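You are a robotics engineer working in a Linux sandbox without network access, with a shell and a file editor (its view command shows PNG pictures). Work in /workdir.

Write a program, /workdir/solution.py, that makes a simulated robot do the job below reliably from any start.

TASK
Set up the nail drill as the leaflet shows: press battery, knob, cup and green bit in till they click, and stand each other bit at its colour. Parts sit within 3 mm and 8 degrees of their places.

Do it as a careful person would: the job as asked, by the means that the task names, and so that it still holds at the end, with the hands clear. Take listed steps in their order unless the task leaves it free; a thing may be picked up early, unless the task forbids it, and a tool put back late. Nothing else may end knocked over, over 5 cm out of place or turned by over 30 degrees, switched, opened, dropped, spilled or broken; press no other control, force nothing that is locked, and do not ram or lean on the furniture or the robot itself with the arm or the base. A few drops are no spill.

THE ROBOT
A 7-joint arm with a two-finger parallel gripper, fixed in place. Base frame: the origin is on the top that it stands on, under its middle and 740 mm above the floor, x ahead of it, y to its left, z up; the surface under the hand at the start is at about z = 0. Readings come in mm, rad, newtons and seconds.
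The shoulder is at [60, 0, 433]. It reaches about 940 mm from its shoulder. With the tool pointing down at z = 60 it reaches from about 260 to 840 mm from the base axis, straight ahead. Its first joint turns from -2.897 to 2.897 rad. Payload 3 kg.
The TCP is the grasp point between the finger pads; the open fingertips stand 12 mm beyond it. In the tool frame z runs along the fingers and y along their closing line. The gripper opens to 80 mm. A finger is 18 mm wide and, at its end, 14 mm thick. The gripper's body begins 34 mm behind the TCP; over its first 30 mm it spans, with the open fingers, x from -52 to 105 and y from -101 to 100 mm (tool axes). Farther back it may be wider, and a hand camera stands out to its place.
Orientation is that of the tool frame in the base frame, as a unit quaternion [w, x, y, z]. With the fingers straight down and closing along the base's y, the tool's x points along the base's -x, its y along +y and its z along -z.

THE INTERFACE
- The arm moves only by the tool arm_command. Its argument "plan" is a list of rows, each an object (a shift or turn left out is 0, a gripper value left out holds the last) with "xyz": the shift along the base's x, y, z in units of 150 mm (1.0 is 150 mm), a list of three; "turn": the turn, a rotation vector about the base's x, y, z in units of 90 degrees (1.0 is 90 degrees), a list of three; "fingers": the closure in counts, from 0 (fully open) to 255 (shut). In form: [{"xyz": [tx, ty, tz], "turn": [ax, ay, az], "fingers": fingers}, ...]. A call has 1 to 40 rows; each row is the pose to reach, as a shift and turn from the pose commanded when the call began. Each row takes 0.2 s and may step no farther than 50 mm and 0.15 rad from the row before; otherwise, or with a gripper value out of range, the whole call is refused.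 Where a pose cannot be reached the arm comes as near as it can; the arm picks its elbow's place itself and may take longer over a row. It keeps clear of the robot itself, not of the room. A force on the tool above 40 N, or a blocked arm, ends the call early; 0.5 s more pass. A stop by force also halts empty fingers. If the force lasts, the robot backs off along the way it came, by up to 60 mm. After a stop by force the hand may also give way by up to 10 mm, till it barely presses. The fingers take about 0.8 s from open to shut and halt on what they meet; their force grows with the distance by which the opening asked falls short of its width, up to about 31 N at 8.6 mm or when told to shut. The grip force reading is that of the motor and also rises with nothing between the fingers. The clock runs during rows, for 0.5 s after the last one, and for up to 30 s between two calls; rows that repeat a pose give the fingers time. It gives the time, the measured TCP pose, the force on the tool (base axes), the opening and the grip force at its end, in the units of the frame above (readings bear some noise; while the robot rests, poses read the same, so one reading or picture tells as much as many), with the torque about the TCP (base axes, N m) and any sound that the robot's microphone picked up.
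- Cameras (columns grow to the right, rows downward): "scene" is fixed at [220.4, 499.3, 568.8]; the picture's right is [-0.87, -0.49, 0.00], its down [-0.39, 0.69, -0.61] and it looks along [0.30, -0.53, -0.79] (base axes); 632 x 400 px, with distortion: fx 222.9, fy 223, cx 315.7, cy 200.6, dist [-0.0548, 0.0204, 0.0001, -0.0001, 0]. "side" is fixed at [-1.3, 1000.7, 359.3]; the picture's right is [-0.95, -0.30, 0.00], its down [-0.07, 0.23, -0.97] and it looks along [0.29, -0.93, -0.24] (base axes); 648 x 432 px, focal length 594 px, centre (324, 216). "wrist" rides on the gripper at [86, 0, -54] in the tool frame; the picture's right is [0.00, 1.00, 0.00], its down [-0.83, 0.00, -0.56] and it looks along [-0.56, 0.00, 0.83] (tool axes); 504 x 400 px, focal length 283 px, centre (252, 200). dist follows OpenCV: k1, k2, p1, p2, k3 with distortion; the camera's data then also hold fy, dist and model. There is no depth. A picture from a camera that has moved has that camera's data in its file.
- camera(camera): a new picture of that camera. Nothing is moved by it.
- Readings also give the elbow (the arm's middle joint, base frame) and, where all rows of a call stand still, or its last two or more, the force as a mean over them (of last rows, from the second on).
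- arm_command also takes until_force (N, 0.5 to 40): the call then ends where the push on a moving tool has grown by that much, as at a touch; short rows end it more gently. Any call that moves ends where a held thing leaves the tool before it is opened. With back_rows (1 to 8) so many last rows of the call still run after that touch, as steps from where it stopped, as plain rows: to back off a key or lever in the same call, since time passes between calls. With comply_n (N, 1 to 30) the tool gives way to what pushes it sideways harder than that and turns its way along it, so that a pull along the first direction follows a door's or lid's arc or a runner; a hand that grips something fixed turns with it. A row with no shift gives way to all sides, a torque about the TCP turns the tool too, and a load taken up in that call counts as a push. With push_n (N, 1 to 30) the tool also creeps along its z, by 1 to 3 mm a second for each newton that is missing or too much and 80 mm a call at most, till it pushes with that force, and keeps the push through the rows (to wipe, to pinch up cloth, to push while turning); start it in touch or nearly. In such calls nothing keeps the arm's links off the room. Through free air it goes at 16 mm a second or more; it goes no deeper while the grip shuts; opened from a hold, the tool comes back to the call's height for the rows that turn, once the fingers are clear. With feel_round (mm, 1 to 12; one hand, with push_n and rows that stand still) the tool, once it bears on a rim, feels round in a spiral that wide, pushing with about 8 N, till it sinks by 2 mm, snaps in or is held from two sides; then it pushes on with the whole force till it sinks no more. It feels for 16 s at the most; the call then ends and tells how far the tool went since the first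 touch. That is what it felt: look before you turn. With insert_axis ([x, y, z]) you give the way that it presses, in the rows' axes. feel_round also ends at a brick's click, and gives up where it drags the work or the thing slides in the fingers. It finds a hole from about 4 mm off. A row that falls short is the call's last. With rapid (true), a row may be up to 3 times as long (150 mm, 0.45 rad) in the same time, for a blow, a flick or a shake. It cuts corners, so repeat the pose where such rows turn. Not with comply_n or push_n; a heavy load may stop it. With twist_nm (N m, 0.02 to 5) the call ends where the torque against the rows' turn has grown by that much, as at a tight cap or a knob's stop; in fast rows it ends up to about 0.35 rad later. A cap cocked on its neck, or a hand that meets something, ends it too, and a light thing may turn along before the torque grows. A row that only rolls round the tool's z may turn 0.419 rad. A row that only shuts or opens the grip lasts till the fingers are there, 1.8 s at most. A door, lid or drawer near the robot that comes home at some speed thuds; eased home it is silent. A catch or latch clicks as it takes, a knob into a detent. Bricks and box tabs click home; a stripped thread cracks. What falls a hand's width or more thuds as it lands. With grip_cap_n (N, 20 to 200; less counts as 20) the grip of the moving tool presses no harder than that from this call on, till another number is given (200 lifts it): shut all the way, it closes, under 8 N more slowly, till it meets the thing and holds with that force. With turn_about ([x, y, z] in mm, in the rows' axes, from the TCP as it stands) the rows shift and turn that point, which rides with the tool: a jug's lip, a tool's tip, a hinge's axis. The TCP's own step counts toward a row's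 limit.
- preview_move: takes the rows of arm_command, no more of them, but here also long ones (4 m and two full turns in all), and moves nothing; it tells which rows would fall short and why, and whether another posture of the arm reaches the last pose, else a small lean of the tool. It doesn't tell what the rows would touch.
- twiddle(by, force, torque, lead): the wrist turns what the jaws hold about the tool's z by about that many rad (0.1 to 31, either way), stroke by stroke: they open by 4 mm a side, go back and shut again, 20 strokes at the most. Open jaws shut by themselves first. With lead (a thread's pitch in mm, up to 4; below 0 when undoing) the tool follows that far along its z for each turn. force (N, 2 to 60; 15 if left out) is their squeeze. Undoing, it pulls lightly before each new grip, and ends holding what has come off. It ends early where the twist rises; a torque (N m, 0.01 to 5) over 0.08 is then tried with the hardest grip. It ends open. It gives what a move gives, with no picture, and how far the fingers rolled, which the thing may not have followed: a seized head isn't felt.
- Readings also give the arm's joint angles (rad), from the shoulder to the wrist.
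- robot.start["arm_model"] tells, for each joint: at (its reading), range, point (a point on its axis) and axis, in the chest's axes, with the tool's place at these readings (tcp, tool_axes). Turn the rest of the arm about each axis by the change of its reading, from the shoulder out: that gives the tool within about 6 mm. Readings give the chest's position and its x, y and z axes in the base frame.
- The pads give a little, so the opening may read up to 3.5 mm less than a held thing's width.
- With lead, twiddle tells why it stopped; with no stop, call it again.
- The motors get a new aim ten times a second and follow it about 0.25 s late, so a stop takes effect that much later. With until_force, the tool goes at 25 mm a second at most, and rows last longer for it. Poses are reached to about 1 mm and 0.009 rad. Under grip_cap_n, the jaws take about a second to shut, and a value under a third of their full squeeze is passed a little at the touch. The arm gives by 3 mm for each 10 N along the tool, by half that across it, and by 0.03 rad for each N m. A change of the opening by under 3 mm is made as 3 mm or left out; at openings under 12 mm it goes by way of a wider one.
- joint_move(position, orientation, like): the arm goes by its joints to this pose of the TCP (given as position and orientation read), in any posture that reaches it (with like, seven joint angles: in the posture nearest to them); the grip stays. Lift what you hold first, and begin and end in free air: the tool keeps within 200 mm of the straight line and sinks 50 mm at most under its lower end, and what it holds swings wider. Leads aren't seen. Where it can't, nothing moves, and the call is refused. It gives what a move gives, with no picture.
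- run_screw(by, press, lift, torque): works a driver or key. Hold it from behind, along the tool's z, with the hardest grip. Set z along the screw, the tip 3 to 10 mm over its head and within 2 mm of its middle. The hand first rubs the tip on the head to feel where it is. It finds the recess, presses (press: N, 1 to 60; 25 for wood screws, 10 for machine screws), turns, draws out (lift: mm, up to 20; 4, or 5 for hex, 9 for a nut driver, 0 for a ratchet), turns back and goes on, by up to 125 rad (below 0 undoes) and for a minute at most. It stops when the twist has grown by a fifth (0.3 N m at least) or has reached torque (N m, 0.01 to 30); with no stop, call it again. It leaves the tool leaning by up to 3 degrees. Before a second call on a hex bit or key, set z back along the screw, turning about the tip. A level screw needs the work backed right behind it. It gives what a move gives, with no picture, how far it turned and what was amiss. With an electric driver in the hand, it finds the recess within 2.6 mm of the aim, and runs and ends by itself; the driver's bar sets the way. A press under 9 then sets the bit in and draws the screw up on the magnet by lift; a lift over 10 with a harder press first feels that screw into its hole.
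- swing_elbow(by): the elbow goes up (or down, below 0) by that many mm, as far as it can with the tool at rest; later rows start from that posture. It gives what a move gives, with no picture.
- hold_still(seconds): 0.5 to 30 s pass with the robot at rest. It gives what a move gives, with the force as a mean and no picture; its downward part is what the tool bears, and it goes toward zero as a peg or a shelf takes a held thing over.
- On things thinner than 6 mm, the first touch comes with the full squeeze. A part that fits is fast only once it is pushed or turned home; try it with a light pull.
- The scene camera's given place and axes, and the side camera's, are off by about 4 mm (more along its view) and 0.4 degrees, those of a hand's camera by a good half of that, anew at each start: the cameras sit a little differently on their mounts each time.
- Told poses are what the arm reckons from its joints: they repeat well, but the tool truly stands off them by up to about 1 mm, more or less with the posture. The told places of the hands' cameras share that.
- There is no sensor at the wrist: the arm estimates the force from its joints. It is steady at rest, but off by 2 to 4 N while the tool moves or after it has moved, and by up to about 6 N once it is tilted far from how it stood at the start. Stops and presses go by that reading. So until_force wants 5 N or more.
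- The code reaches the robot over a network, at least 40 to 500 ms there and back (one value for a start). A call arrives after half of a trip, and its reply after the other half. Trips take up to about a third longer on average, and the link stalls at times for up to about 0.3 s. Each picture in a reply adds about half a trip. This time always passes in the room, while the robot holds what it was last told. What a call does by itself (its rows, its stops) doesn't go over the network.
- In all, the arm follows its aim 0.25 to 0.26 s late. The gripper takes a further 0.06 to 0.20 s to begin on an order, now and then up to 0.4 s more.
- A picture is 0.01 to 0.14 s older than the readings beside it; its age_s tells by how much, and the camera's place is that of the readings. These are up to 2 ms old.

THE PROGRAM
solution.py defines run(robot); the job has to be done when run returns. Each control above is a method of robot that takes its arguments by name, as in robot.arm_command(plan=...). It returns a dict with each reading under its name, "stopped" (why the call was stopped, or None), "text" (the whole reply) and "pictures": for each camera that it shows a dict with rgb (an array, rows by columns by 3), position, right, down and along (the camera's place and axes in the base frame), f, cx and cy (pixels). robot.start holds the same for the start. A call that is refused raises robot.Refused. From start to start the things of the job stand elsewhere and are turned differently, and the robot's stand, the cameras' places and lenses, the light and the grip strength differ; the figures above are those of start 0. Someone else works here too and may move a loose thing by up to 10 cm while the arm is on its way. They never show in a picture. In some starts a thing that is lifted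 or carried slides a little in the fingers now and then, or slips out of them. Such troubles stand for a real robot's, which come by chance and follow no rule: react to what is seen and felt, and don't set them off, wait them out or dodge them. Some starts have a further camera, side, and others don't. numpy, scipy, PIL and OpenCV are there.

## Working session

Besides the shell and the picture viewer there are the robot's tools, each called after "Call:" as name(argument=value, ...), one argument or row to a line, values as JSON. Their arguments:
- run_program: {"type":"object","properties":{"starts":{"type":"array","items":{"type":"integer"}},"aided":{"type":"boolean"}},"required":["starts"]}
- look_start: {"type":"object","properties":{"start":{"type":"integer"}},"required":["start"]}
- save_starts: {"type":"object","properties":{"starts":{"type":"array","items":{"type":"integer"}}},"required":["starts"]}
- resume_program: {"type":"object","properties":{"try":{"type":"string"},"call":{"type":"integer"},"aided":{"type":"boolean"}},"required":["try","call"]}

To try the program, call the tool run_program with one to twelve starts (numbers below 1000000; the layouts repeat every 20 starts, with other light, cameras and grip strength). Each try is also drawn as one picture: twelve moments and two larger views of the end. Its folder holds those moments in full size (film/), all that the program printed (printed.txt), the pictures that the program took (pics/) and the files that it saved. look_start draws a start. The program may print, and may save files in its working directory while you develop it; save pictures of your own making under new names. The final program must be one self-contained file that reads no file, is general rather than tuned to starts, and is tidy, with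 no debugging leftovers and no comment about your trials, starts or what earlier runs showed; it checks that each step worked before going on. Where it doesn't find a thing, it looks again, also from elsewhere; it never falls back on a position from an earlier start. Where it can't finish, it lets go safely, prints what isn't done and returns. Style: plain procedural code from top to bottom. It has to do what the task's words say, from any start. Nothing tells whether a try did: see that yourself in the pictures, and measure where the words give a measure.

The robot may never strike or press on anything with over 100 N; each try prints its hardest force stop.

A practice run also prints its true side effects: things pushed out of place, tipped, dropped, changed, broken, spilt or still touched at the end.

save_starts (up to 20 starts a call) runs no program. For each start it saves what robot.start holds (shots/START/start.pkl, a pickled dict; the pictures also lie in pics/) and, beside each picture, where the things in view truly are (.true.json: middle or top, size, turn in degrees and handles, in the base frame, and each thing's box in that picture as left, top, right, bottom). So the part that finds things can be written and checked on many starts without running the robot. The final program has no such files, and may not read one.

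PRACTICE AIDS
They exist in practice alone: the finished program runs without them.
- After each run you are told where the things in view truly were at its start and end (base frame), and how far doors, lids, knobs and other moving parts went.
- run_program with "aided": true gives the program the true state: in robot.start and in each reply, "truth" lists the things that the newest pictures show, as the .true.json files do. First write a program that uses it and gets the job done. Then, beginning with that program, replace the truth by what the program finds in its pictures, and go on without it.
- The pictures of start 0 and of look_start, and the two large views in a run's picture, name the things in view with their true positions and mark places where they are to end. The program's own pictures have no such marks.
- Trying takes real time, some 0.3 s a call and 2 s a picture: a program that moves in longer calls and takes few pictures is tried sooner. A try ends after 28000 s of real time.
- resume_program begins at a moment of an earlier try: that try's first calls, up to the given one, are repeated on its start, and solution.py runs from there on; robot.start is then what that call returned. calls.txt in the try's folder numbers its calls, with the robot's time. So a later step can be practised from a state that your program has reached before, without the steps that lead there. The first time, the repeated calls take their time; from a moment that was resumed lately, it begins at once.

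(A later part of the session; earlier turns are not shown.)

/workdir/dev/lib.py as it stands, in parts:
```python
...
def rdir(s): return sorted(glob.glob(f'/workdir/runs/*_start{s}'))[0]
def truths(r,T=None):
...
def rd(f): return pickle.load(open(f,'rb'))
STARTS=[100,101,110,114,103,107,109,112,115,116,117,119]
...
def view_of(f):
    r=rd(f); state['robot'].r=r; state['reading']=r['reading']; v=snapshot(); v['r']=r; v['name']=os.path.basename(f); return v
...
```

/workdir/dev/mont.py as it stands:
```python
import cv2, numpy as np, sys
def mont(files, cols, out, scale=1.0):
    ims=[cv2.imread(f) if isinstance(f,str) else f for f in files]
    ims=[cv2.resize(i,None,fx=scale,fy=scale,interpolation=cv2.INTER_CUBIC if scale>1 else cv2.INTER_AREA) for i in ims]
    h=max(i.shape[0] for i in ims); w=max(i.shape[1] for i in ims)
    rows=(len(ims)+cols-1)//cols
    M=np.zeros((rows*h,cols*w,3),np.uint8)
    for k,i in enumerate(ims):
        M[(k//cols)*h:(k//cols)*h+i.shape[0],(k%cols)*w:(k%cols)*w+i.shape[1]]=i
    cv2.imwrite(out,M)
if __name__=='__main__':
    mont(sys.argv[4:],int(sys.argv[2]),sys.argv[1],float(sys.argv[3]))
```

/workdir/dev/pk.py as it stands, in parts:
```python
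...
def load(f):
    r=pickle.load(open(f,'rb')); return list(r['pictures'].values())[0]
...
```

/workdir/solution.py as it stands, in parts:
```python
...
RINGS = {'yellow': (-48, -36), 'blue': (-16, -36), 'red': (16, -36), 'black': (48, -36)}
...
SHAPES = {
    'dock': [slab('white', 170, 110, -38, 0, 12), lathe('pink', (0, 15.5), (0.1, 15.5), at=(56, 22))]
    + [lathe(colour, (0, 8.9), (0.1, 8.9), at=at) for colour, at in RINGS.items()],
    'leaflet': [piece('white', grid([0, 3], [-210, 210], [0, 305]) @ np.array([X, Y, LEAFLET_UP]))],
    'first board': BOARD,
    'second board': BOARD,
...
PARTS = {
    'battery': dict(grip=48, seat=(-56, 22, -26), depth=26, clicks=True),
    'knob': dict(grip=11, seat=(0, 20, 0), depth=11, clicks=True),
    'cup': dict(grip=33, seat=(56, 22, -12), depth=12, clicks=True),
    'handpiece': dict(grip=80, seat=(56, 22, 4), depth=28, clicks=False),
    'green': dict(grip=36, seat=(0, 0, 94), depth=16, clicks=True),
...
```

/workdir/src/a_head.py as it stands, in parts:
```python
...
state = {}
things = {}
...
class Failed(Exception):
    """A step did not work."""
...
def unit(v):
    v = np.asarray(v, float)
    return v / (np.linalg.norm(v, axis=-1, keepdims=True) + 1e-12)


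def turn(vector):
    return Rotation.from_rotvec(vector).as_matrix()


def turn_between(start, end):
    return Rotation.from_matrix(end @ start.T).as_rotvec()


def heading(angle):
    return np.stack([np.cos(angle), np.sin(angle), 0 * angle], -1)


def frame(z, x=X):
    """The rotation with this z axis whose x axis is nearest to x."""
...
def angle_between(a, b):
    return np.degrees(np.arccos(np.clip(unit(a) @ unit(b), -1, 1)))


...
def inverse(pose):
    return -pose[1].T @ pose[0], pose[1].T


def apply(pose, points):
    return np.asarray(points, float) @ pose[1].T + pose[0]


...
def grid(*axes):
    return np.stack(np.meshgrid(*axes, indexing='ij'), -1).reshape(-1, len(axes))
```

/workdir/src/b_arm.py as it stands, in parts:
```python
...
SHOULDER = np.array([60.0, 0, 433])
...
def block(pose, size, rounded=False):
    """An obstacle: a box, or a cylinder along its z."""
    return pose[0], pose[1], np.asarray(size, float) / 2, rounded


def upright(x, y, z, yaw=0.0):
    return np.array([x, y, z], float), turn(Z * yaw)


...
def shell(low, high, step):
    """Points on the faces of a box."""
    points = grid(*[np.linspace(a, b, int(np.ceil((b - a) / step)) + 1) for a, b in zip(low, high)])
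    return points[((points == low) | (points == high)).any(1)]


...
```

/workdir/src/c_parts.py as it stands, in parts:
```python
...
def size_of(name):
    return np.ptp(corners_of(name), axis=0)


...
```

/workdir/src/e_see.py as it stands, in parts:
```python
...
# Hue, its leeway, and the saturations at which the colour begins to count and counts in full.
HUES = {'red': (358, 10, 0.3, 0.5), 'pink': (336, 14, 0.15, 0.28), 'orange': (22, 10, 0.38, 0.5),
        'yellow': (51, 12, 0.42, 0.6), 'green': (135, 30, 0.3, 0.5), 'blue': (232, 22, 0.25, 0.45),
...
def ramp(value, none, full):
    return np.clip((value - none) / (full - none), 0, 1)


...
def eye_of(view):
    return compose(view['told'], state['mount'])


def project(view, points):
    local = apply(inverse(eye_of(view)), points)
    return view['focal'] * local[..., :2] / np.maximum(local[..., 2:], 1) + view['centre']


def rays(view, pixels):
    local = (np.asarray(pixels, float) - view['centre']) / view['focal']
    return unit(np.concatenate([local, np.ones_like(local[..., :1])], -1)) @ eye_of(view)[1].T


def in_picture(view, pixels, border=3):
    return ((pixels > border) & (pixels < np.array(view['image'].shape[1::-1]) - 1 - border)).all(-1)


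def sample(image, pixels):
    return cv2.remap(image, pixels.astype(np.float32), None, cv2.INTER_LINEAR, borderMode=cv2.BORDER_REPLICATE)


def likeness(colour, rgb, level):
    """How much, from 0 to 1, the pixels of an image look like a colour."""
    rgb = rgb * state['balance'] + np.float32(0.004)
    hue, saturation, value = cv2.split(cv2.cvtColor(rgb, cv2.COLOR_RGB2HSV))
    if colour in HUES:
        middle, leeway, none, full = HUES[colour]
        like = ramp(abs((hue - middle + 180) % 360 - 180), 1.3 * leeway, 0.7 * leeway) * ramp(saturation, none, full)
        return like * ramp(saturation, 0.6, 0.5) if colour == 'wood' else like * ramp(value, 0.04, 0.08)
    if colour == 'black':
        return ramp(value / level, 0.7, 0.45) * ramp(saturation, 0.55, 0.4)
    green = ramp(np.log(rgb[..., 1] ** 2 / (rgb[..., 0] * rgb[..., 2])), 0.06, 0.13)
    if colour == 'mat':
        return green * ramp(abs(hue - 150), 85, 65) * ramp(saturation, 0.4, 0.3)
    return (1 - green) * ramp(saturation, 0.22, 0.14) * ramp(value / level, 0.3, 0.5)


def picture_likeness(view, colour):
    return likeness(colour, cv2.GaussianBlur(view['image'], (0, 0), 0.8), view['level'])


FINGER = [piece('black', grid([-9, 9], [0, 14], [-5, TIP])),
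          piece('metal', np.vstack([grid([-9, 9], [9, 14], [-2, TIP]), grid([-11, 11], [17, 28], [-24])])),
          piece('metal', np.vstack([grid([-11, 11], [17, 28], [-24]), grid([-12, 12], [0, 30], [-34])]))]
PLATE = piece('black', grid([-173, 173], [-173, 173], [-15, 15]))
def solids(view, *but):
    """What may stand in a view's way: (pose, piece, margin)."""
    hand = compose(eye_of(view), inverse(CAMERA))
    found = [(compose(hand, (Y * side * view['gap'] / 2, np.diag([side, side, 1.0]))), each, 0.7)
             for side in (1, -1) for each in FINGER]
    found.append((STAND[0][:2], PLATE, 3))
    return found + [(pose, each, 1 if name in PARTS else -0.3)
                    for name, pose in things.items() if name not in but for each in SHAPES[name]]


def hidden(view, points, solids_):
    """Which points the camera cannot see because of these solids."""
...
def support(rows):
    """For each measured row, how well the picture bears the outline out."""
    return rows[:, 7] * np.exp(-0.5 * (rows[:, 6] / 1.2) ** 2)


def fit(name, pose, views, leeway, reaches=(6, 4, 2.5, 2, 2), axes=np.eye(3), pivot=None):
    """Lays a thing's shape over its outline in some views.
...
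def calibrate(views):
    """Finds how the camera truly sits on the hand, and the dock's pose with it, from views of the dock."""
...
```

View /workdir/out/a.png

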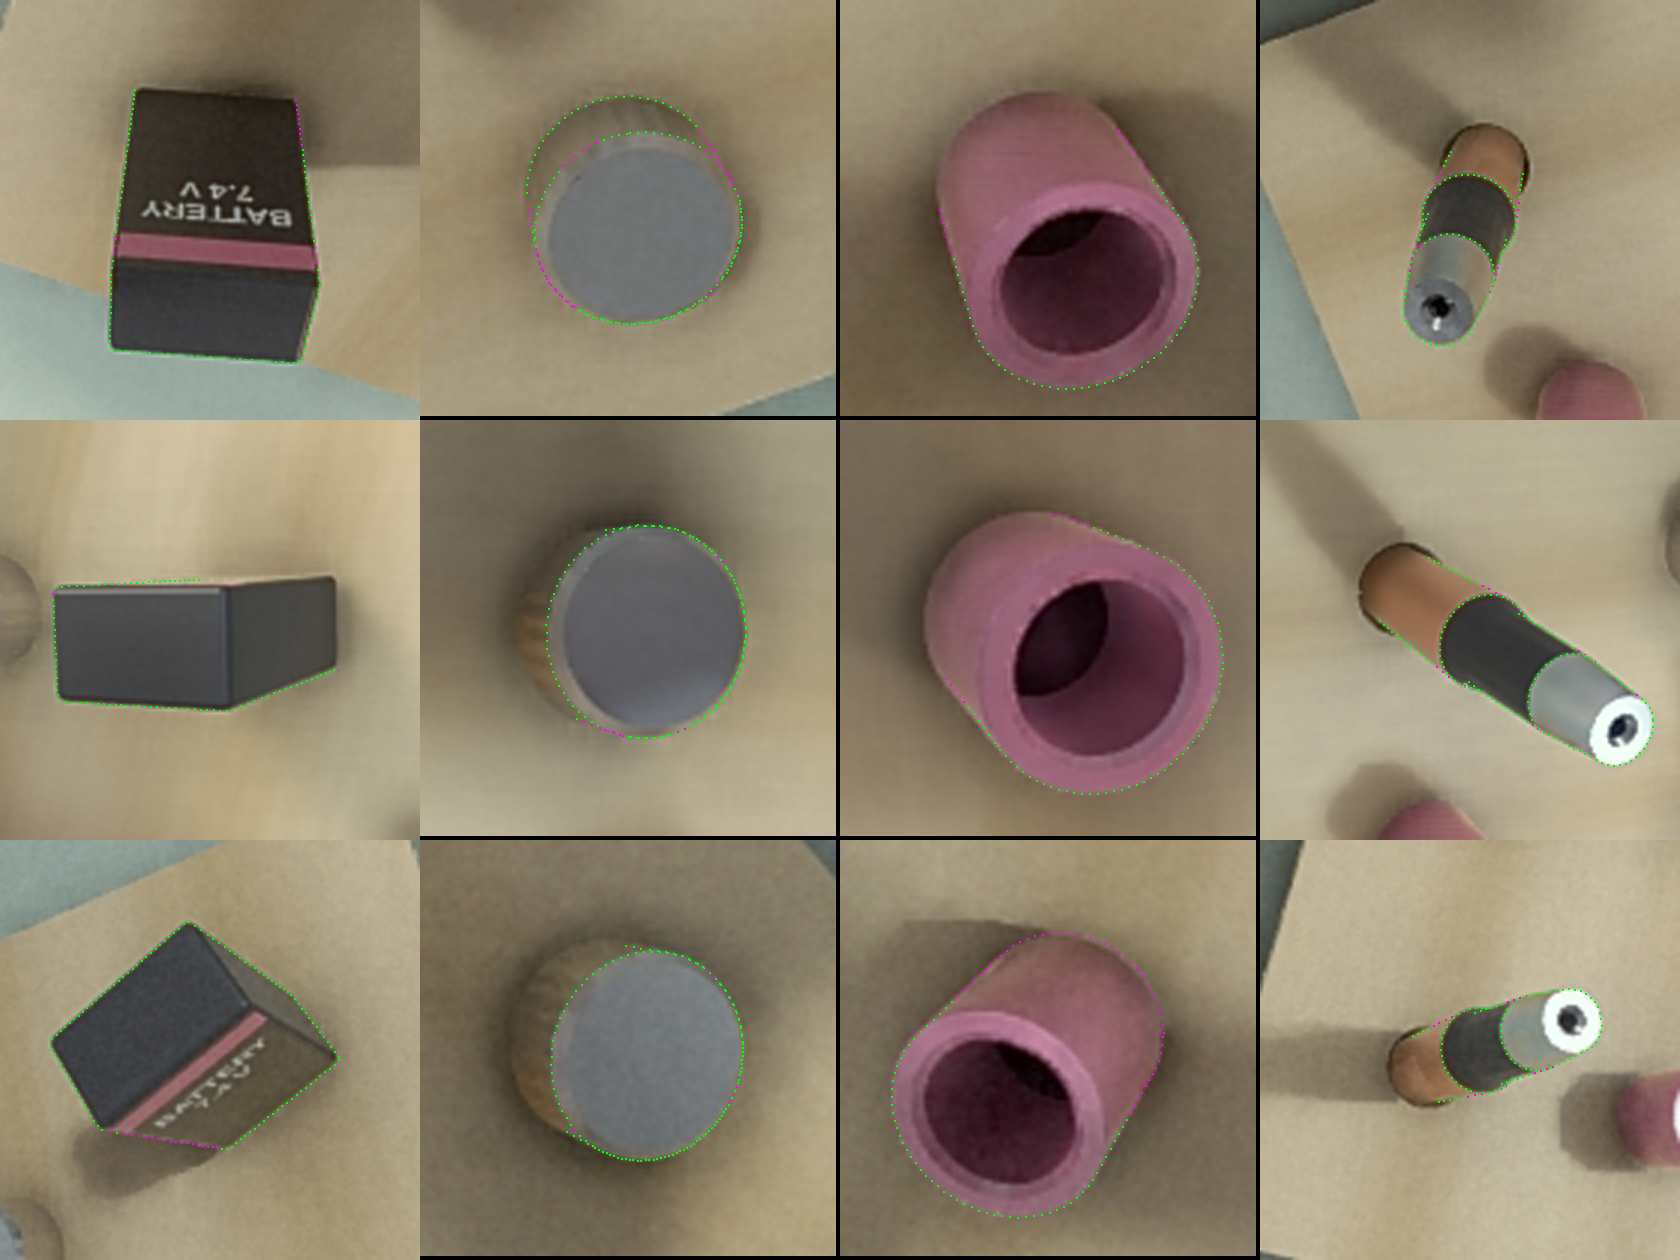

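```bash
cd /workdir; python - <<'EOF'
s=open('/workdir/src/e_see.py').read()
s=s.replace("""HUES = {'red': (358, 10, 0.3, 0.5), 'pink': (336, 14, 0.15, 0.28),""","""HUES = {'red': (358, 10, 0.38, 0.55), 'pink': (346, 24, 0.15, 0.26),""")
s=s.replace("""        return like * ramp(saturation, 0.6, 0.5) if colour == 'wood' else like * ramp(value, 0.04, 0.08)
""","""        if colour in ('wood', 'pink'):
            like *= np.maximum(ramp(saturation, 0.58, 0.46), ramp(abs(hue - 330), 20, 14))
        return like * ramp(value, 0.04, 0.08)
""")
s=s.replace("1 if name in PARTS else -0.3","1 if name in PARTS else -1.2")
open('/workdir/src/e_see.py','w').write(s)
EOF
cat > src/f_find.py <<'EOF'


# ---------------------------------------------------------------- finding things in pictures

CELL = 4.0
PLAN_X, PLAN_Y = np.arange(-500, 1000, CELL), np.arange(-900, 1000, CELL)


def border(length, width):
    return shell((-length / 2, -width / 2, -1), (length / 2, width / 2, 1), 45)[::2, :2]


def around(length, width):
    points = grid(np.linspace(-1, 1, 5), np.linspace(-1, 1, 7))
    return points[abs(points).max(1) == 1] * (length / 2, width / 2)


# What tells the large things from above: the height of their origin, then (colour, height, places, weight).
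BOARD_MARKS = 20, [('wood', 20, around(152, 222), 1), ('wood', 20, around(80, 110), 0.5), ('mat', 0, around(200, 270), 1)]
MARKS = {
    'leaflet': (0, [('mat', 0, grid([-14], np.linspace(-200, 200, 11)), 1), ('mat', 0, grid([0], [-228, 228]), 1.5)]
                + [('white', z, grid([z * 0.577], np.linspace(-200, 200, 9)), 1) for z in (12, 80, 160)]),
    'dock': (40, [('white', 40, around(150, 96), 0.4), ('pink', 40, [(45, 22), (67, 22)], 2), ('mat', 0, around(220, 160), 0.1)]
             + [(colour, 40, [(x - 5, y), (x + 5, y)], 2) for colour, (x, y) in RINGS.items()]),
    'first board': BOARD_MARKS,
    'second board': BOARD_MARKS}


def balance_colours(views):
    """Sets the white balance by the pale green mat."""
    logs = np.log(np.vstack([cv2.blur(view['image'], (5, 5))[::4, ::4].reshape(-1, 3) for view in views]) + 0.004)
    tints = (logs - logs[:, 1:2])[(abs(logs[:, 0] - logs[:, 2]) < 0.25) & (logs[:, 1] > -1.5)]
    green = -tints.sum(1)
    mat = np.median(tints[green > np.percentile(green, 70)], 0)
    for _ in range(8):
        mat = tints[np.linalg.norm(tints - mat, axis=1) < 0.04].mean(0)
    state['balance'] = (np.exp(-mat) * (0.87, 1, 0.93)).astype(np.float32)


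def uncovered(view, solids_):
    """A mask of the pixels that show none of these solids."""
    mask = np.ones(view['image'].shape[:2], np.float32)
    for pose, each, _ in solids_:
        corners = apply(pose, each['corners'])
        if (apply(inverse(eye_of(view)), corners)[:, 2] > 10).any():
            cv2.fillConvexPoly(mask, cv2.convexHull(np.clip(project(view, corners), -2e4, 2e4).astype(np.int32)), 0)
    return cv2.erode(mask, np.ones((5, 5)))


def from_above(views, colour, height):
    """A map of a level: from 1 where the views show this colour to -1 where they show another; 0 where unseen."""
    points = grid(PLAN_X, PLAN_Y, [height]).reshape(len(PLAN_X), -1, 3)
    total, count = 0, 0.01
    for view in views:
        pixels = np.clip(project(view, points), -9, 9999)
        seen = in_picture(view, pixels) * sample(uncovered(view, solids(view, *things)), pixels)
        total, count = total + seen * (2 * sample(picture_likeness(view, colour), pixels) - 1), count + seen
    return (total / count).astype(np.float32)


def mat_outline(views):
    """The corners of as much of the mat as the views show."""
    mat = cv2.erode((from_above(views, 'mat', 0) > 0.6).astype(np.uint8), np.ones((7, 7)))
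    _, labels, stats, _ = cv2.connectedComponentsWithStats(mat)
    cells = np.argwhere((mat > 0) & (stats[labels, cv2.CC_STAT_AREA] > 300))
    if len(cells) < 3:
        raise Failed('the mat was not found')
    corners = cv2.convexHull((cells * CELL + (PLAN_X[0], PLAN_Y[0])).astype(np.float32))
    return cv2.approxPolyDP(corners, 12, True)[:, 0]


def walls_round(corners):
    """Walls along the mat's edges, but for those beside the robot."""
    walls = []
    for start, end in zip(corners, np.roll(corners, -1, 0)):
        outward = unit(np.r_[end - start, 0][[1, 0, 2]] * (1, -1, 0))
        distance = outward[:2] @ start
        if distance - outward @ SHOULDER > 300:
            walls.append(block((outward * (distance + 505), frame(Z, outward)), (1000, 4000, 4000)))
    return walls


def merit(rows):
    """How strongly pictures speak for a pose: borne out outline counts for it, the rest against it."""
    return (support(rows) - 0.22).sum()


def is_there(rows):
    return len(rows) > 12 and support(rows).mean() > 0.3


def search_large(name, views):
    """The pose of the leaflet, the dock or a board, or None."""
    height, marks = MARKS[name]
    maps = [cv2.GaussianBlur(from_above(views, colour, z), (0, 0), 0.7) for colour, z, _, _ in marks]
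    taken = np.zeros_like(maps[0])
    for other in set(MARKS) & set(things) - {name, 'leaflet'}:
        if MARKS[other] is MARKS[name]:
            taken += np.hypot(PLAN_X[:, None] - things[other][0][0], PLAN_Y - things[other][0][1]) < 160
    best = -np.inf, None
    for yaw in np.arange(0, 2 * np.pi, 0.06):
        score = -1000 * taken
        for level, (_, _, places, weight) in zip(maps, marks):
            for shift in np.rint(np.asarray(places) @ turn(Z * yaw)[:2, :2].T / CELL).astype(int):
                score += weight * np.roll(level, -shift, (0, 1))
        if score.max() > best[0]:
            i, j = np.unravel_index(score.argmax(), score.shape)
            best = score.max(), upright(PLAN_X[i], PLAN_Y[j], height, yaw)
    pose, rows = fit(name, best[1], views, (10, 10, 0.3, 0.01, 0.01, 4), (10, 8, 6, 4, 2, 2))
    return pose if is_there(rows) else None


def spots(name, views, count):
    """Places where the views agree on a patch of the part's colour and size."""
    main = SHAPES[name][0]
    responses, points = [], []
    for view in views:
        others = solids(view, name)
        alike = [solid for solid in others if solid[1]['colour'] == main['colour'] and solid[1] is not PLATE]
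        alike += [(things['leaflet'], SHAPES['leaflet'][0], 0)] * ('leaflet' in things) + others[:2 * len(FINGER)]
        like = picture_likeness(view, main['colour']) * uncovered(view, alike)
        size = view['focal'] * np.sort(np.ptp(main['corners'], axis=0))[1] / eye_of(view)[0][2]
        response = cv2.GaussianBlur(like, (0, 0), 0.3 * size) - cv2.GaussianBlur(like, (0, 0), size)
        responses.append(response)
        peaks = np.argwhere((response == cv2.dilate(response, np.ones((int(size) | 1,) * 2))) & (response > 0.08))
        for peak in peaks[np.argsort(-response[tuple(peaks.T)])[:25]]:
            eye, ray = eye_of(view)[0], rays(view, peak[::-1])
            if ray[2] < -0.3:
                points.append(eye + np.outer((np.arange(4, 90, 3.0) - eye[2]) / ray[2], ray))
    if not points:
        return []
    points = np.vstack(points)
    points = points[[cv2.pointPolygonTest(state['mat'], point[:2], True) > -30 for point in points]]
    total, seen_by = np.zeros(len(points)), np.zeros(len(points))
    for view, response in zip(views, responses if len(points) else []):
        pixels = np.clip(project(view, points), -9, 9999)
        seen = in_picture(view, pixels) & ~hidden(view, points, solids(view, name))
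        total, seen_by = total + seen * sample(response, pixels[None])[0], seen_by + seen
    scores = total / (seen_by + 0.7) - 0.0005 * abs(points[:, 2] - 35)
    found = []
    while len(found) < count and len(points) and scores.max() > 0.04:
        found.append(points[scores.argmax()])
        scores[np.linalg.norm((points - found[-1]) * (1, 1, 0.4), axis=1) < main['radius'] * 1.2] = 0
    return found


def attitudes(name):
    """The ways that a part may stand or lie."""
    headings = heading(np.arange(12) * np.pi / 6)
    if name == 'battery':
        return [frame(z, x) for level in headings[:6] for z, x in ((Z, level), (level, Z), (level, np.cross(Z, level)))]
    leaning = [frame(level + Z * rise) for rise in (-0.5, 1) for level in headings[::2]]
    return [np.eye(3), frame(-Z)] + [frame(level) for level in headings] + leaning


def search_part(name, views, count=4):
    """The poses of a part that the views speak for, the likeliest first."""
    middle, found = SHAPES[name][0]['middle'], []
    for spot in spots(name, views, count):
        near = [view for view in views if in_picture(view, project(view, spot))]
        coarse = np.clip(2200 / np.mean([np.linalg.norm(eye_of(view)[0] - spot) for view in near]), 5, 12)
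        tried = [fit(name, (spot - rotation @ middle, rotation), near, (6, 6, 6, 15, 15, 15), (coarse, coarse / 2))
                 for rotation in attitudes(name)]
        tried.sort(key=lambda each: -merit(each[1]))
        tried = [fit(name, pose, near, (5, 5, 5, 15, 15, 15), (5, 3, 2, 2)) for pose, _ in tried[:6]]
        pose, rows = max(tried, key=lambda each: merit(each[1]))
        if is_there(rows):
            found.append((merit(rows), pose))
    return [pose for _, pose in sorted(found, key=lambda each: -each[0])]
EOF
cat > dev/t5.py <<'EOF'
exec(open('/workdir/dev/lib.py').read())
ims=[]
for s in [int(a) for a in sys.argv[1:]] or STARTS:
    d=rdir(s); V=[view_of(f'{d}/s{k}.pkl') for k in range(5)]; T={}
    for v in V: truths(v['r'],T)
    things.clear(); state['mount']=upright(0,0,0); t0=time.time(); balance_colours(V)
    state['mat']=mat_outline(V); W=walls_round(state['mat'])
    out=[]
    for n in MARKS:
        p=search_large(n,V)
        if p is None: out.append(n+' NONE'); continue
        things[n]=p; g=min([t['pose'] for k,t in T.items() if k[-4:]==n[-4:]],key=lambda g:np.linalg.norm(g[0]-p[0]))
        a=np.degrees(turn_between(g[1],p[1])[2]); a=(a+90)%180-90 if 'board' in n else a
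        out.append(f"{n[:5]} {np.linalg.norm(g[0]-p[0]):.0f}/{a:.0f}/{support(fit(n,p,V,(.1,)*6,(2,))[1]).mean():.2f}")
    print(s,round(time.time()-t0,1),' '.join(out))
    m=from_above(V,'mat',0); im=cv2.cvtColor(((m+1)*127).astype(np.uint8),cv2.COLOR_GRAY2BGR)
    cv2.polylines(im,[((state['mat']-(PLAN_X[0],PLAN_Y[0]))/CELL)[:,::-1].astype(np.int32)],True,(0,0,255)); cv2.circle(im,(225,140),3,(255,0,0),-1)
    ims.append(im[::-1,::-1])
mont(ims,4,'out/a.png')
EOF
rm -f out/a.png; python dev/t5.py
```

```text
100 7.7 leaflet NONE dock 3/0/0.83 first 2/-0/0.84 secon 3/-0/0.61Traceback (most recent call last):
  File "/workdir/dev/t5.py", line 12, in <module>
    things[n]=p; g=min([t['pose'] for k,t in T.items() if k[-4:]==n[-4:]],key=lambda g:np.linalg.norm(g[0]-p[0]))
                   ~~~^^^^^^^^^^^^^^^^^^^^^^^^^^^^^^^^^^^^^^^^^^^^^^^^^^^^^^^^^^^^^^^^^^^^^^^^^^^^^^^^^^^^^^^^^^^
ValueError: min() iterable argument is empty
```

View /workdir/out/a.png

```text
The path /workdir/out/a.png does not exist. Please provide a valid path.
```

```bash
cd /workdir; cat >> dev/lib.py <<'EOF'
def first_truths(s):
    T={}
    for t in [dict(truth=json.load(open(f'/workdir/shots/{s%20}/pics/000_{c}.true.json'))['things']) for c in ('scene','wrist')]+[rd(f) for f in sorted(glob.glob(rdir(s)+'/*.pkl'),key=lambda f:-rd(f)['reading']['time_s'])]: truths(t,T)
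    return T
import json
EOF
sed -i "s/; T={}$/; T=first_truths(s)/; /for v in V: truths/d" dev/t5.py
sed -i "s/^        things\[n\]=p; g=min(\(.*\),key=lambda g:np.linalg.norm(g\[0\]-p\[0\]))/        things[n]=p; g=min(\1,key=lambda g:np.linalg.norm(g[0]-p[0]),default=p)/" dev/t5.py; rm -f out/a.png; python dev/t5.py
```

```text
100 9.1 leaflet NONE dock 3/0/0.83 first 2/-0/0.84 secon 3/-0/0.61
101 7.4 leafl 6/1/0.55 dock 5/0/0.67 first 5/-0/0.65 secon 3/-0/0.52
110 7.1 leafl 2/0/0.45 dock 4/-0/0.75 first 2/-0/0.76 secon 1/-0/0.40
114 6.3 leafl 5/0/0.52 dock 3/-0/0.78 first 2/0/0.86 secon 3/0/0.53
103 7.7 leafl 5/-1/0.58 dock 5/-0/0.80 first 2/-1/0.66 secon 1/-0/0.73
107 8.2 leafl 4/0/0.54 dock 3/0/0.72 first 2/0/0.75 secon 3/-1/0.76
109 7.4 leafl 40/0/0.32 dock 4/-0/0.72 first 4/0/0.78 secon 3/-0/0.48
112 5.7 leafl 745/92/0.69 dock 2/0/0.72 first 2/0/0.78 secon 3/0/0.47
115 6.0 leafl 539/-91/0.37 dock 1/-1/0.63 first 1/-0/0.75 secon 1/0/0.63
116 6.6 leafl 622/-96/0.57 dock 2/0/0.92 first 2/0/0.88 secon 4/-1/0.76
117 6.6 leaflet NONE dock 659/-14/0.37 first 2/-0/0.51 secon 4/0/0.35
119 5.5 leafl 632/91/0.66 dock 2/0/0.87 first 0/-0/0.79 secon 493/14/0.71
```

View /workdir/out/a.png

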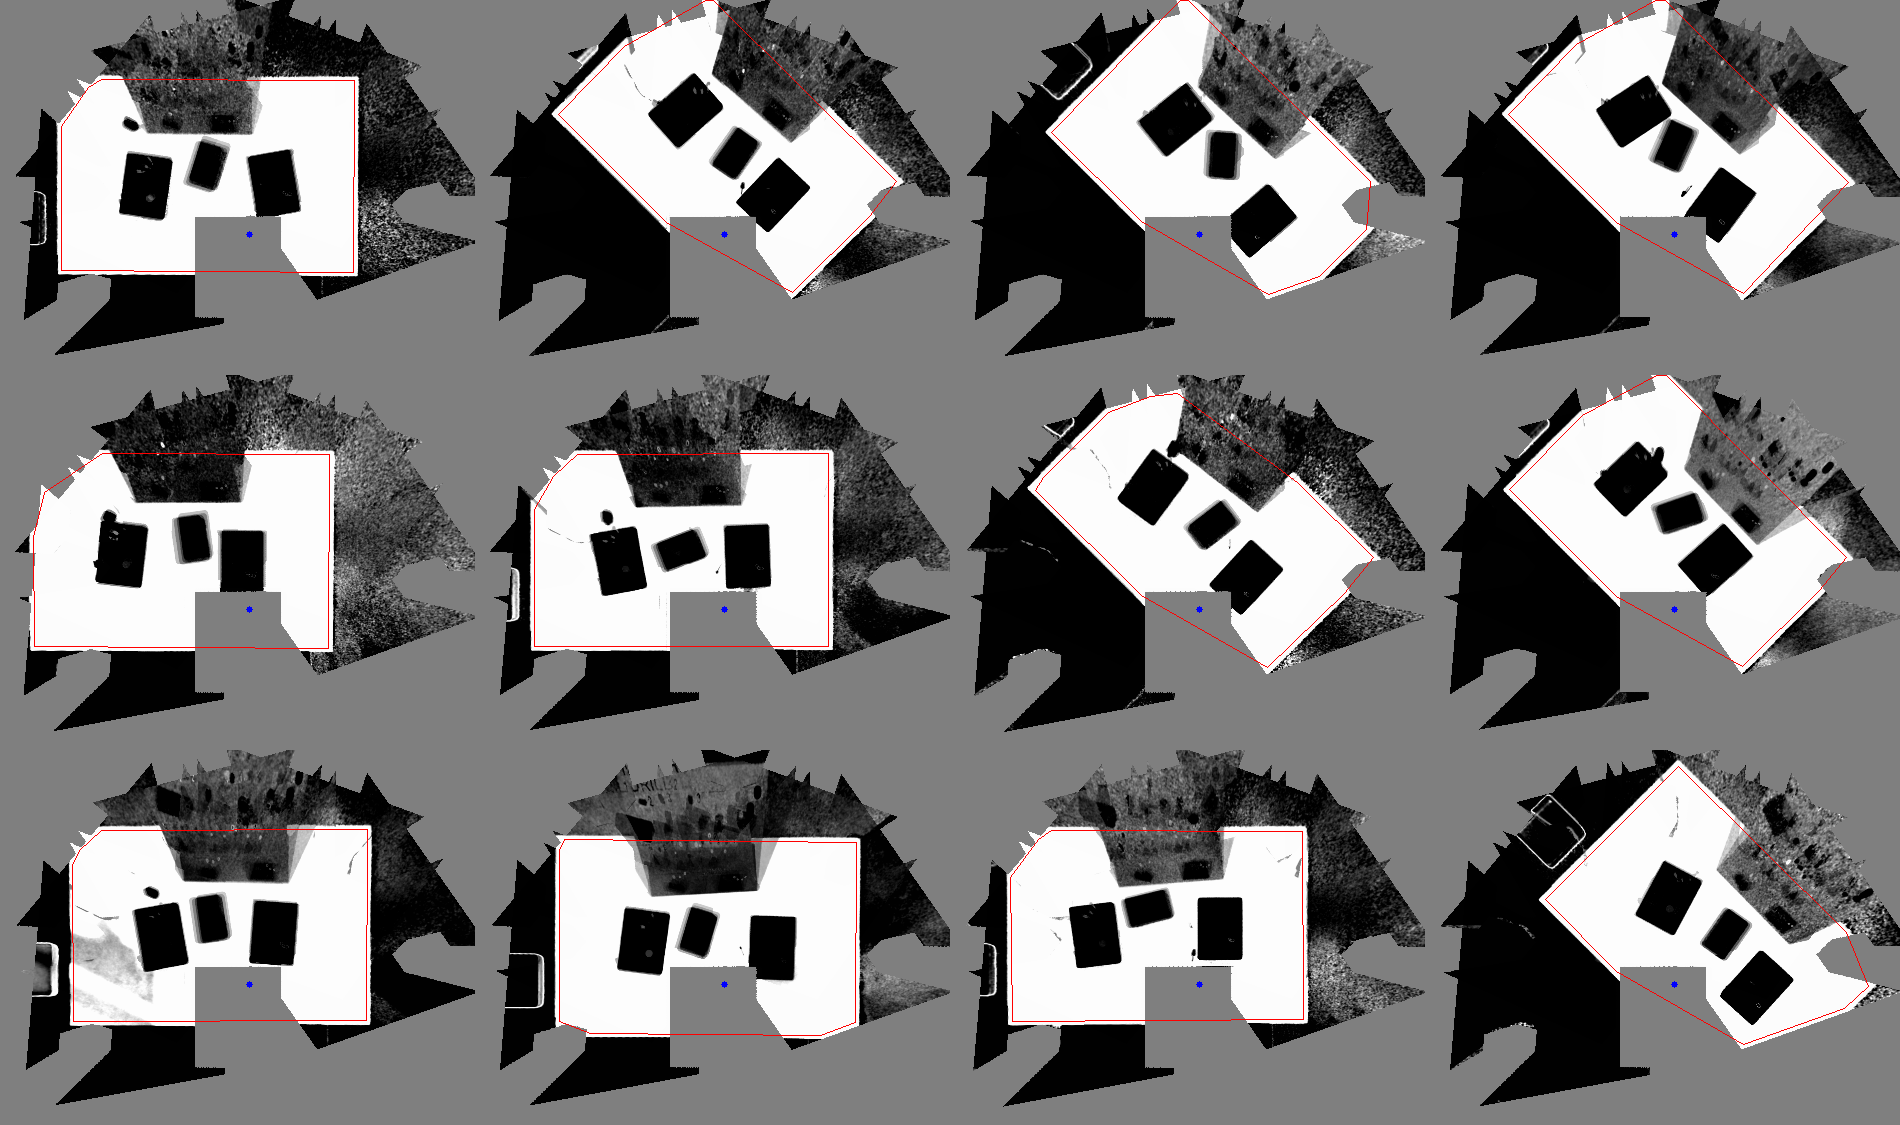

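```bash
cd /workdir; python - <<'EOF'
s=open('/workdir/src/e_see.py').read()
s=s.replace("""    green = ramp(np.log(rgb[..., 1] ** 2 / (rgb[..., 0] * rgb[..., 2])), 0.06, 0.13)
    if colour == 'mat':
        return green * ramp(abs(hue - 150), 85, 65) * ramp(saturation, 0.4, 0.3)
    return (1 - green) * ramp""","""    green = np.log(rgb[..., 1] ** 2 / (rgb[..., 0] * rgb[..., 2]))
    if colour == 'mat':
        return ramp(green, 0.09, 0.15) * ramp(abs(hue - 150), 85, 65) * ramp(saturation, 0.4, 0.3)
    return ramp(green, 0.18, 0.11) * ramp""")
open('/workdir/src/e_see.py','w').write(s)
s=open('/workdir/src/f_find.py').read()
s=s.replace('''def border(length, width):
    return shell((-length / 2, -width / 2, -1), (length / 2, width / 2, 1), 45)[::2, :2]


''','')
s=s.replace('''    taken = np.zeros_like(maps[0])
''','''    taken = (inside_mat(grid(PLAN_X, PLAN_Y)) < 45).astype(np.float32).reshape(maps[0].shape)
''')
s=s.replace('''def walls_round(corners):
    """Walls along the mat's edges, but for those beside the robot."""
    walls = []
    for start, end in zip(corners, np.roll(corners, -1, 0)):
        outward = unit(np.r_[end - start, 0][[1, 0, 2]] * (1, -1, 0))
        distance = outward[:2] @ start
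        if distance - outward @ SHOULDER > 300:
            walls.append(block((outward * (distance + 505), frame(Z, outward)), (1000, 4000, 4000)))
    return walls
''','''def inside_mat(points):
    """How far points lie within the mat's edges."""
    outward, distances = state['mat']
    return (distances - points[..., :2] @ outward.T).min(-1)


def walls_round_mat():
    """Walls along the mat's edges, but for those beside the robot."""
    return [block((np.r_[outward * (distance + 505), 0], frame(Z, np.r_[outward, 0])), (1000, 4000, 4000))
            for outward, distance in zip(*state['mat']) if distance - outward @ SHOULDER[:2] > 300]
''')
s=s.replace('''def mat_outline(views):
    """The corners of as much of the mat as the views show."""''','''def mat_edges(views):
    """The edges of as much of the mat as the views show: their outward directions and distances."""''')
s=s.replace('''    return cv2.approxPolyDP(corners, 12, True)[:, 0]
''','''    edges = ConvexHull(cv2.approxPolyDP(corners, 12, True)[:, 0]).equations
    return edges[:, :2], -edges[:, 2]
''')
s=s.replace("points = points[[cv2.pointPolygonTest(state['mat'], point[:2], True) > -30 for point in points]]","points = points[inside_mat(points) > -30]")
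open('/workdir/src/f_find.py','w').write(s)
EOF
cat > dev/t5.py <<'EOF'
exec(open('/workdir/dev/lib.py').read())
ims=[]
for s in [int(a) for a in sys.argv[1:]] or STARTS:
    d=rdir(s); V=[view_of(f'{d}/s{k}.pkl') for k in range(5)]; T=first_truths(s)
    things.clear(); state['mount']=upright(0,0,0); t0=time.time(); balance_colours(V)
    state['mat']=mat_edges(V); W=walls_round_mat()
    out=[]
    for n in MARKS:
        p=search_large(n,V)
        if p is None: out.append(n+' NONE'); continue
        things[n]=p; g=min([t['pose'] for k,t in T.items() if k[-4:]==n[-4:]],key=lambda g:np.linalg.norm(g[0]-p[0]),default=p)
        a=np.degrees(turn_between(g[1],p[1])[2]); a=(a+90)%180-90 if 'board' in n else a
        out.append(f"{n[:5]} {np.linalg.norm(g[0]-p[0]):.0f}/{a:.0f}/{support(fit(n,p,V,(.1,)*6,(2,))[1]).mean():.2f}")
    print(s,round(time.time()-t0,1),' '.join(out)); out=[]; t0=time.time()
    things['dock']=T['dock']['pose']; calibrate([view_of(f'{d}/dock{k}.pkl') for k in range(6 if s!=115 else 2)])
    for n in ['handpiece','cup','battery','knob','green','red','blue','yellow','black']:
        c=search_part(n,V)
        if not c: out.append(n+' NONE'); continue
        things[n]=p=c[0]; cen=apply(p,Z*size_of(n)[2]/2); rows=fit(n,p,V,(.1,)*6,(2,))[1]
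        out.append(f"{n[:4]} {np.linalg.norm(cen-T[n]['centre']):.0f}/{angle_between(p[1][:,2],Z):.0f}:{T[n]['tilt']}/{support(rows).mean():.2f}/{len(c)}")
    print('   ',round(time.time()-t0,1),' '.join(out))
EOF
python dev/t5.py
```

```text
100 6.3 leafl 2/-0/0.68 dock 3/0/0.84 first 2/-0/0.84 secon 3/-0/0.61
    18.7 hand 3/2:0/0.65/2 cup 14/84:90/0.83/3 batt 354/63:0/0.47/4 knob 2/5:0/0.64/4 gree 3/0:0/0.96/2 red 3/5:3/0.94/4 blue 3/1:0/0.99/3 yell 5/4:3/0.94/3 blac 3/7:0/0.94/4
101 5.6 leafl 6/1/0.71 dock 5/0/0.67 first 5/-0/0.65 secon 3/-0/0.52
    18.8 hand 2/1:0/0.69/1 cup 2/5:0/0.60/2 batt 5/1:0/0.66/3 knob 1/5:0/0.70/4 gree 5/5:0/0.97/2 red 3/1:3/0.92/4 blue 2/99:101/0.78/4 yell 2/1:3/0.89/4 blac 2/3:0/0.94/4
110 6.1 leafl 2/0/0.65 dock 4/-0/0.75 first 2/-0/0.76 secon 1/-0/0.40
    21.5 hand 3/2:0/0.60/1 cup 5/5:0/0.42/2 batt 2/1:0/0.68/2 knob 4/2:0/0.64/4 gree 24/5:0/0.81/2 red 1/6:3/0.90/3 blue 4/31:30/0.59/3 yell 15/62:3/0.63/4 blac 24/155:0/0.63/4
114 6.3 leafl 4/0/0.72 dock 3/-0/0.80 first 2/0/0.86 secon 3/0/0.53
    14.2 hand 1/0:0/0.67/1 cup 7/5:0/0.47/3 batt 4/1:0/0.77/2 knob 1/2:0/0.67/4 gree 5/3:0/0.95/2 red 2/3:3/0.92/4 blue 4/97:101/0.70/3 yell 1/1:3/0.92/3 blac 1/87:82/0.73/4
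103 5.6 leafl 5/-1/0.67 dock 5/-0/0.81 first 2/-1/0.66 secon 1/-0/0.73
    15.2 hand 1/1:0/0.76/2 cup 2/108:108/0.86/4 batt 316/6:0/0.77/2 knob 1/4:0/0.67/4 gree 1/1:0/0.96/2 red 2/2:3/0.88/4 blue 1/1:0/0.98/2 yell 2/3:3/0.92/4 blac 3/9:0/0.94/4
107 5.4 leafl 4/0/0.69 dock 3/0/0.72 first 2/0/0.75 secon 3/-1/0.76
    15.7 hand 2/0:0/0.66/2 cup 2/93:90/0.87/3 batt 6/2:0/0.57/2 knob 3/7:0/0.71/4 gree 13/177:0/0.70/4 red 3/3:3/0.95/4 blue 3/0:0/0.99/2 yell 4/2:3/0.94/3 blac 3/78:82/0.73/4
109 5.8 leafl 50/0/0.45 dock 4/-0/0.73 first 4/0/0.78 secon 3/-0/0.49
    14.0 hand 0/0:0/0.69/2 cup 1/71:70/0.71/4 batt 1/1:0/0.73/4 knob 2/4:0/0.69/3 gree 3/2:0/0.95/2 red 1/3:3/0.94/4 blue 3/4:0/0.98/2 yell 15/169:3/0.60/4 blac 1/85:82/0.70/4
112 5.9 leafl 1/0/0.84 dock 2/0/0.76 first 2/0/0.78 secon 3/0/0.47
    17.0 hand 3/2:0/0.66/2 cup 9/108:106/0.71/4 batt 355/87:0/0.51/4 knob 5/3:0/0.66/4 gree 1/1:0/0.88/4 red 2/4:3/0.84/4 blue 3/1:0/0.99/3 yell 1/1:3/0.80/4 blac 7/27:0/0.83/4
115 5.9 leafl 1/-0/0.64 dock 1/-1/0.64 first 1/-0/0.75 secon 1/0/0.63
    21.6 hand 5/1:0/0.60/1 cup 5/86:90/0.79/3 batt 224/4:0/0.74/2 knob 4/15:0/0.72/4 gree 5/2:0/0.89/3 red 6/5:3/0.81/4 blue 4/1:0/0.89/3 yell 6/2:3/0.93/3 blac 23/174:0/0.61/4
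116 7.3 leafl 6/-1/0.61 dock 2/0/0.94 first 2/0/0.88 secon 4/-1/0.76
    14.9 hand 2/1:0/0.61/2 cup 10/174:0/0.64/1 batt 5/59:0/0.55/3 knob 2/7:0/0.65/4 gree 4/2:0/0.96/3 red 3/2:3/0.97/3 blue 8/176:0/0.78/2 yell 3/5:3/0.90/4 blac 3/82:82/0.75/3
117 5.7 leafl 4/0/0.72 dock NONE first 2/-0/0.51 secon 4/0/0.35
    19.4 hand 1/3:0/0.60/1 cup 2/21:0/0.38/2 batt 253/4:0/0.68/2 knob 4/19:0/0.66/4 gree 2/3:0/0.90/3 red 2/3:3/0.82/3 blue 1/98:101/0.66/3 yell 2/3:3/0.78/4 blac 2/86:82/0.61/4
119 5.5 leafl 2/0/0.87 dock 2/0/0.91 first 0/-0/0.79 secon 493/14/0.71
    14.6 hand 1/0:0/0.62/1 cup 2/3:0/0.64/2 batt 2/0:0/0.63/4 knob 3/8:0/0.68/3 gree 9/10:0/0.90/3 red 4/3:3/0.90/4 blue 36/27:30/0.80/2 yell 14/8:3/0.75/3 blac 4/13:0/0.83/4
```

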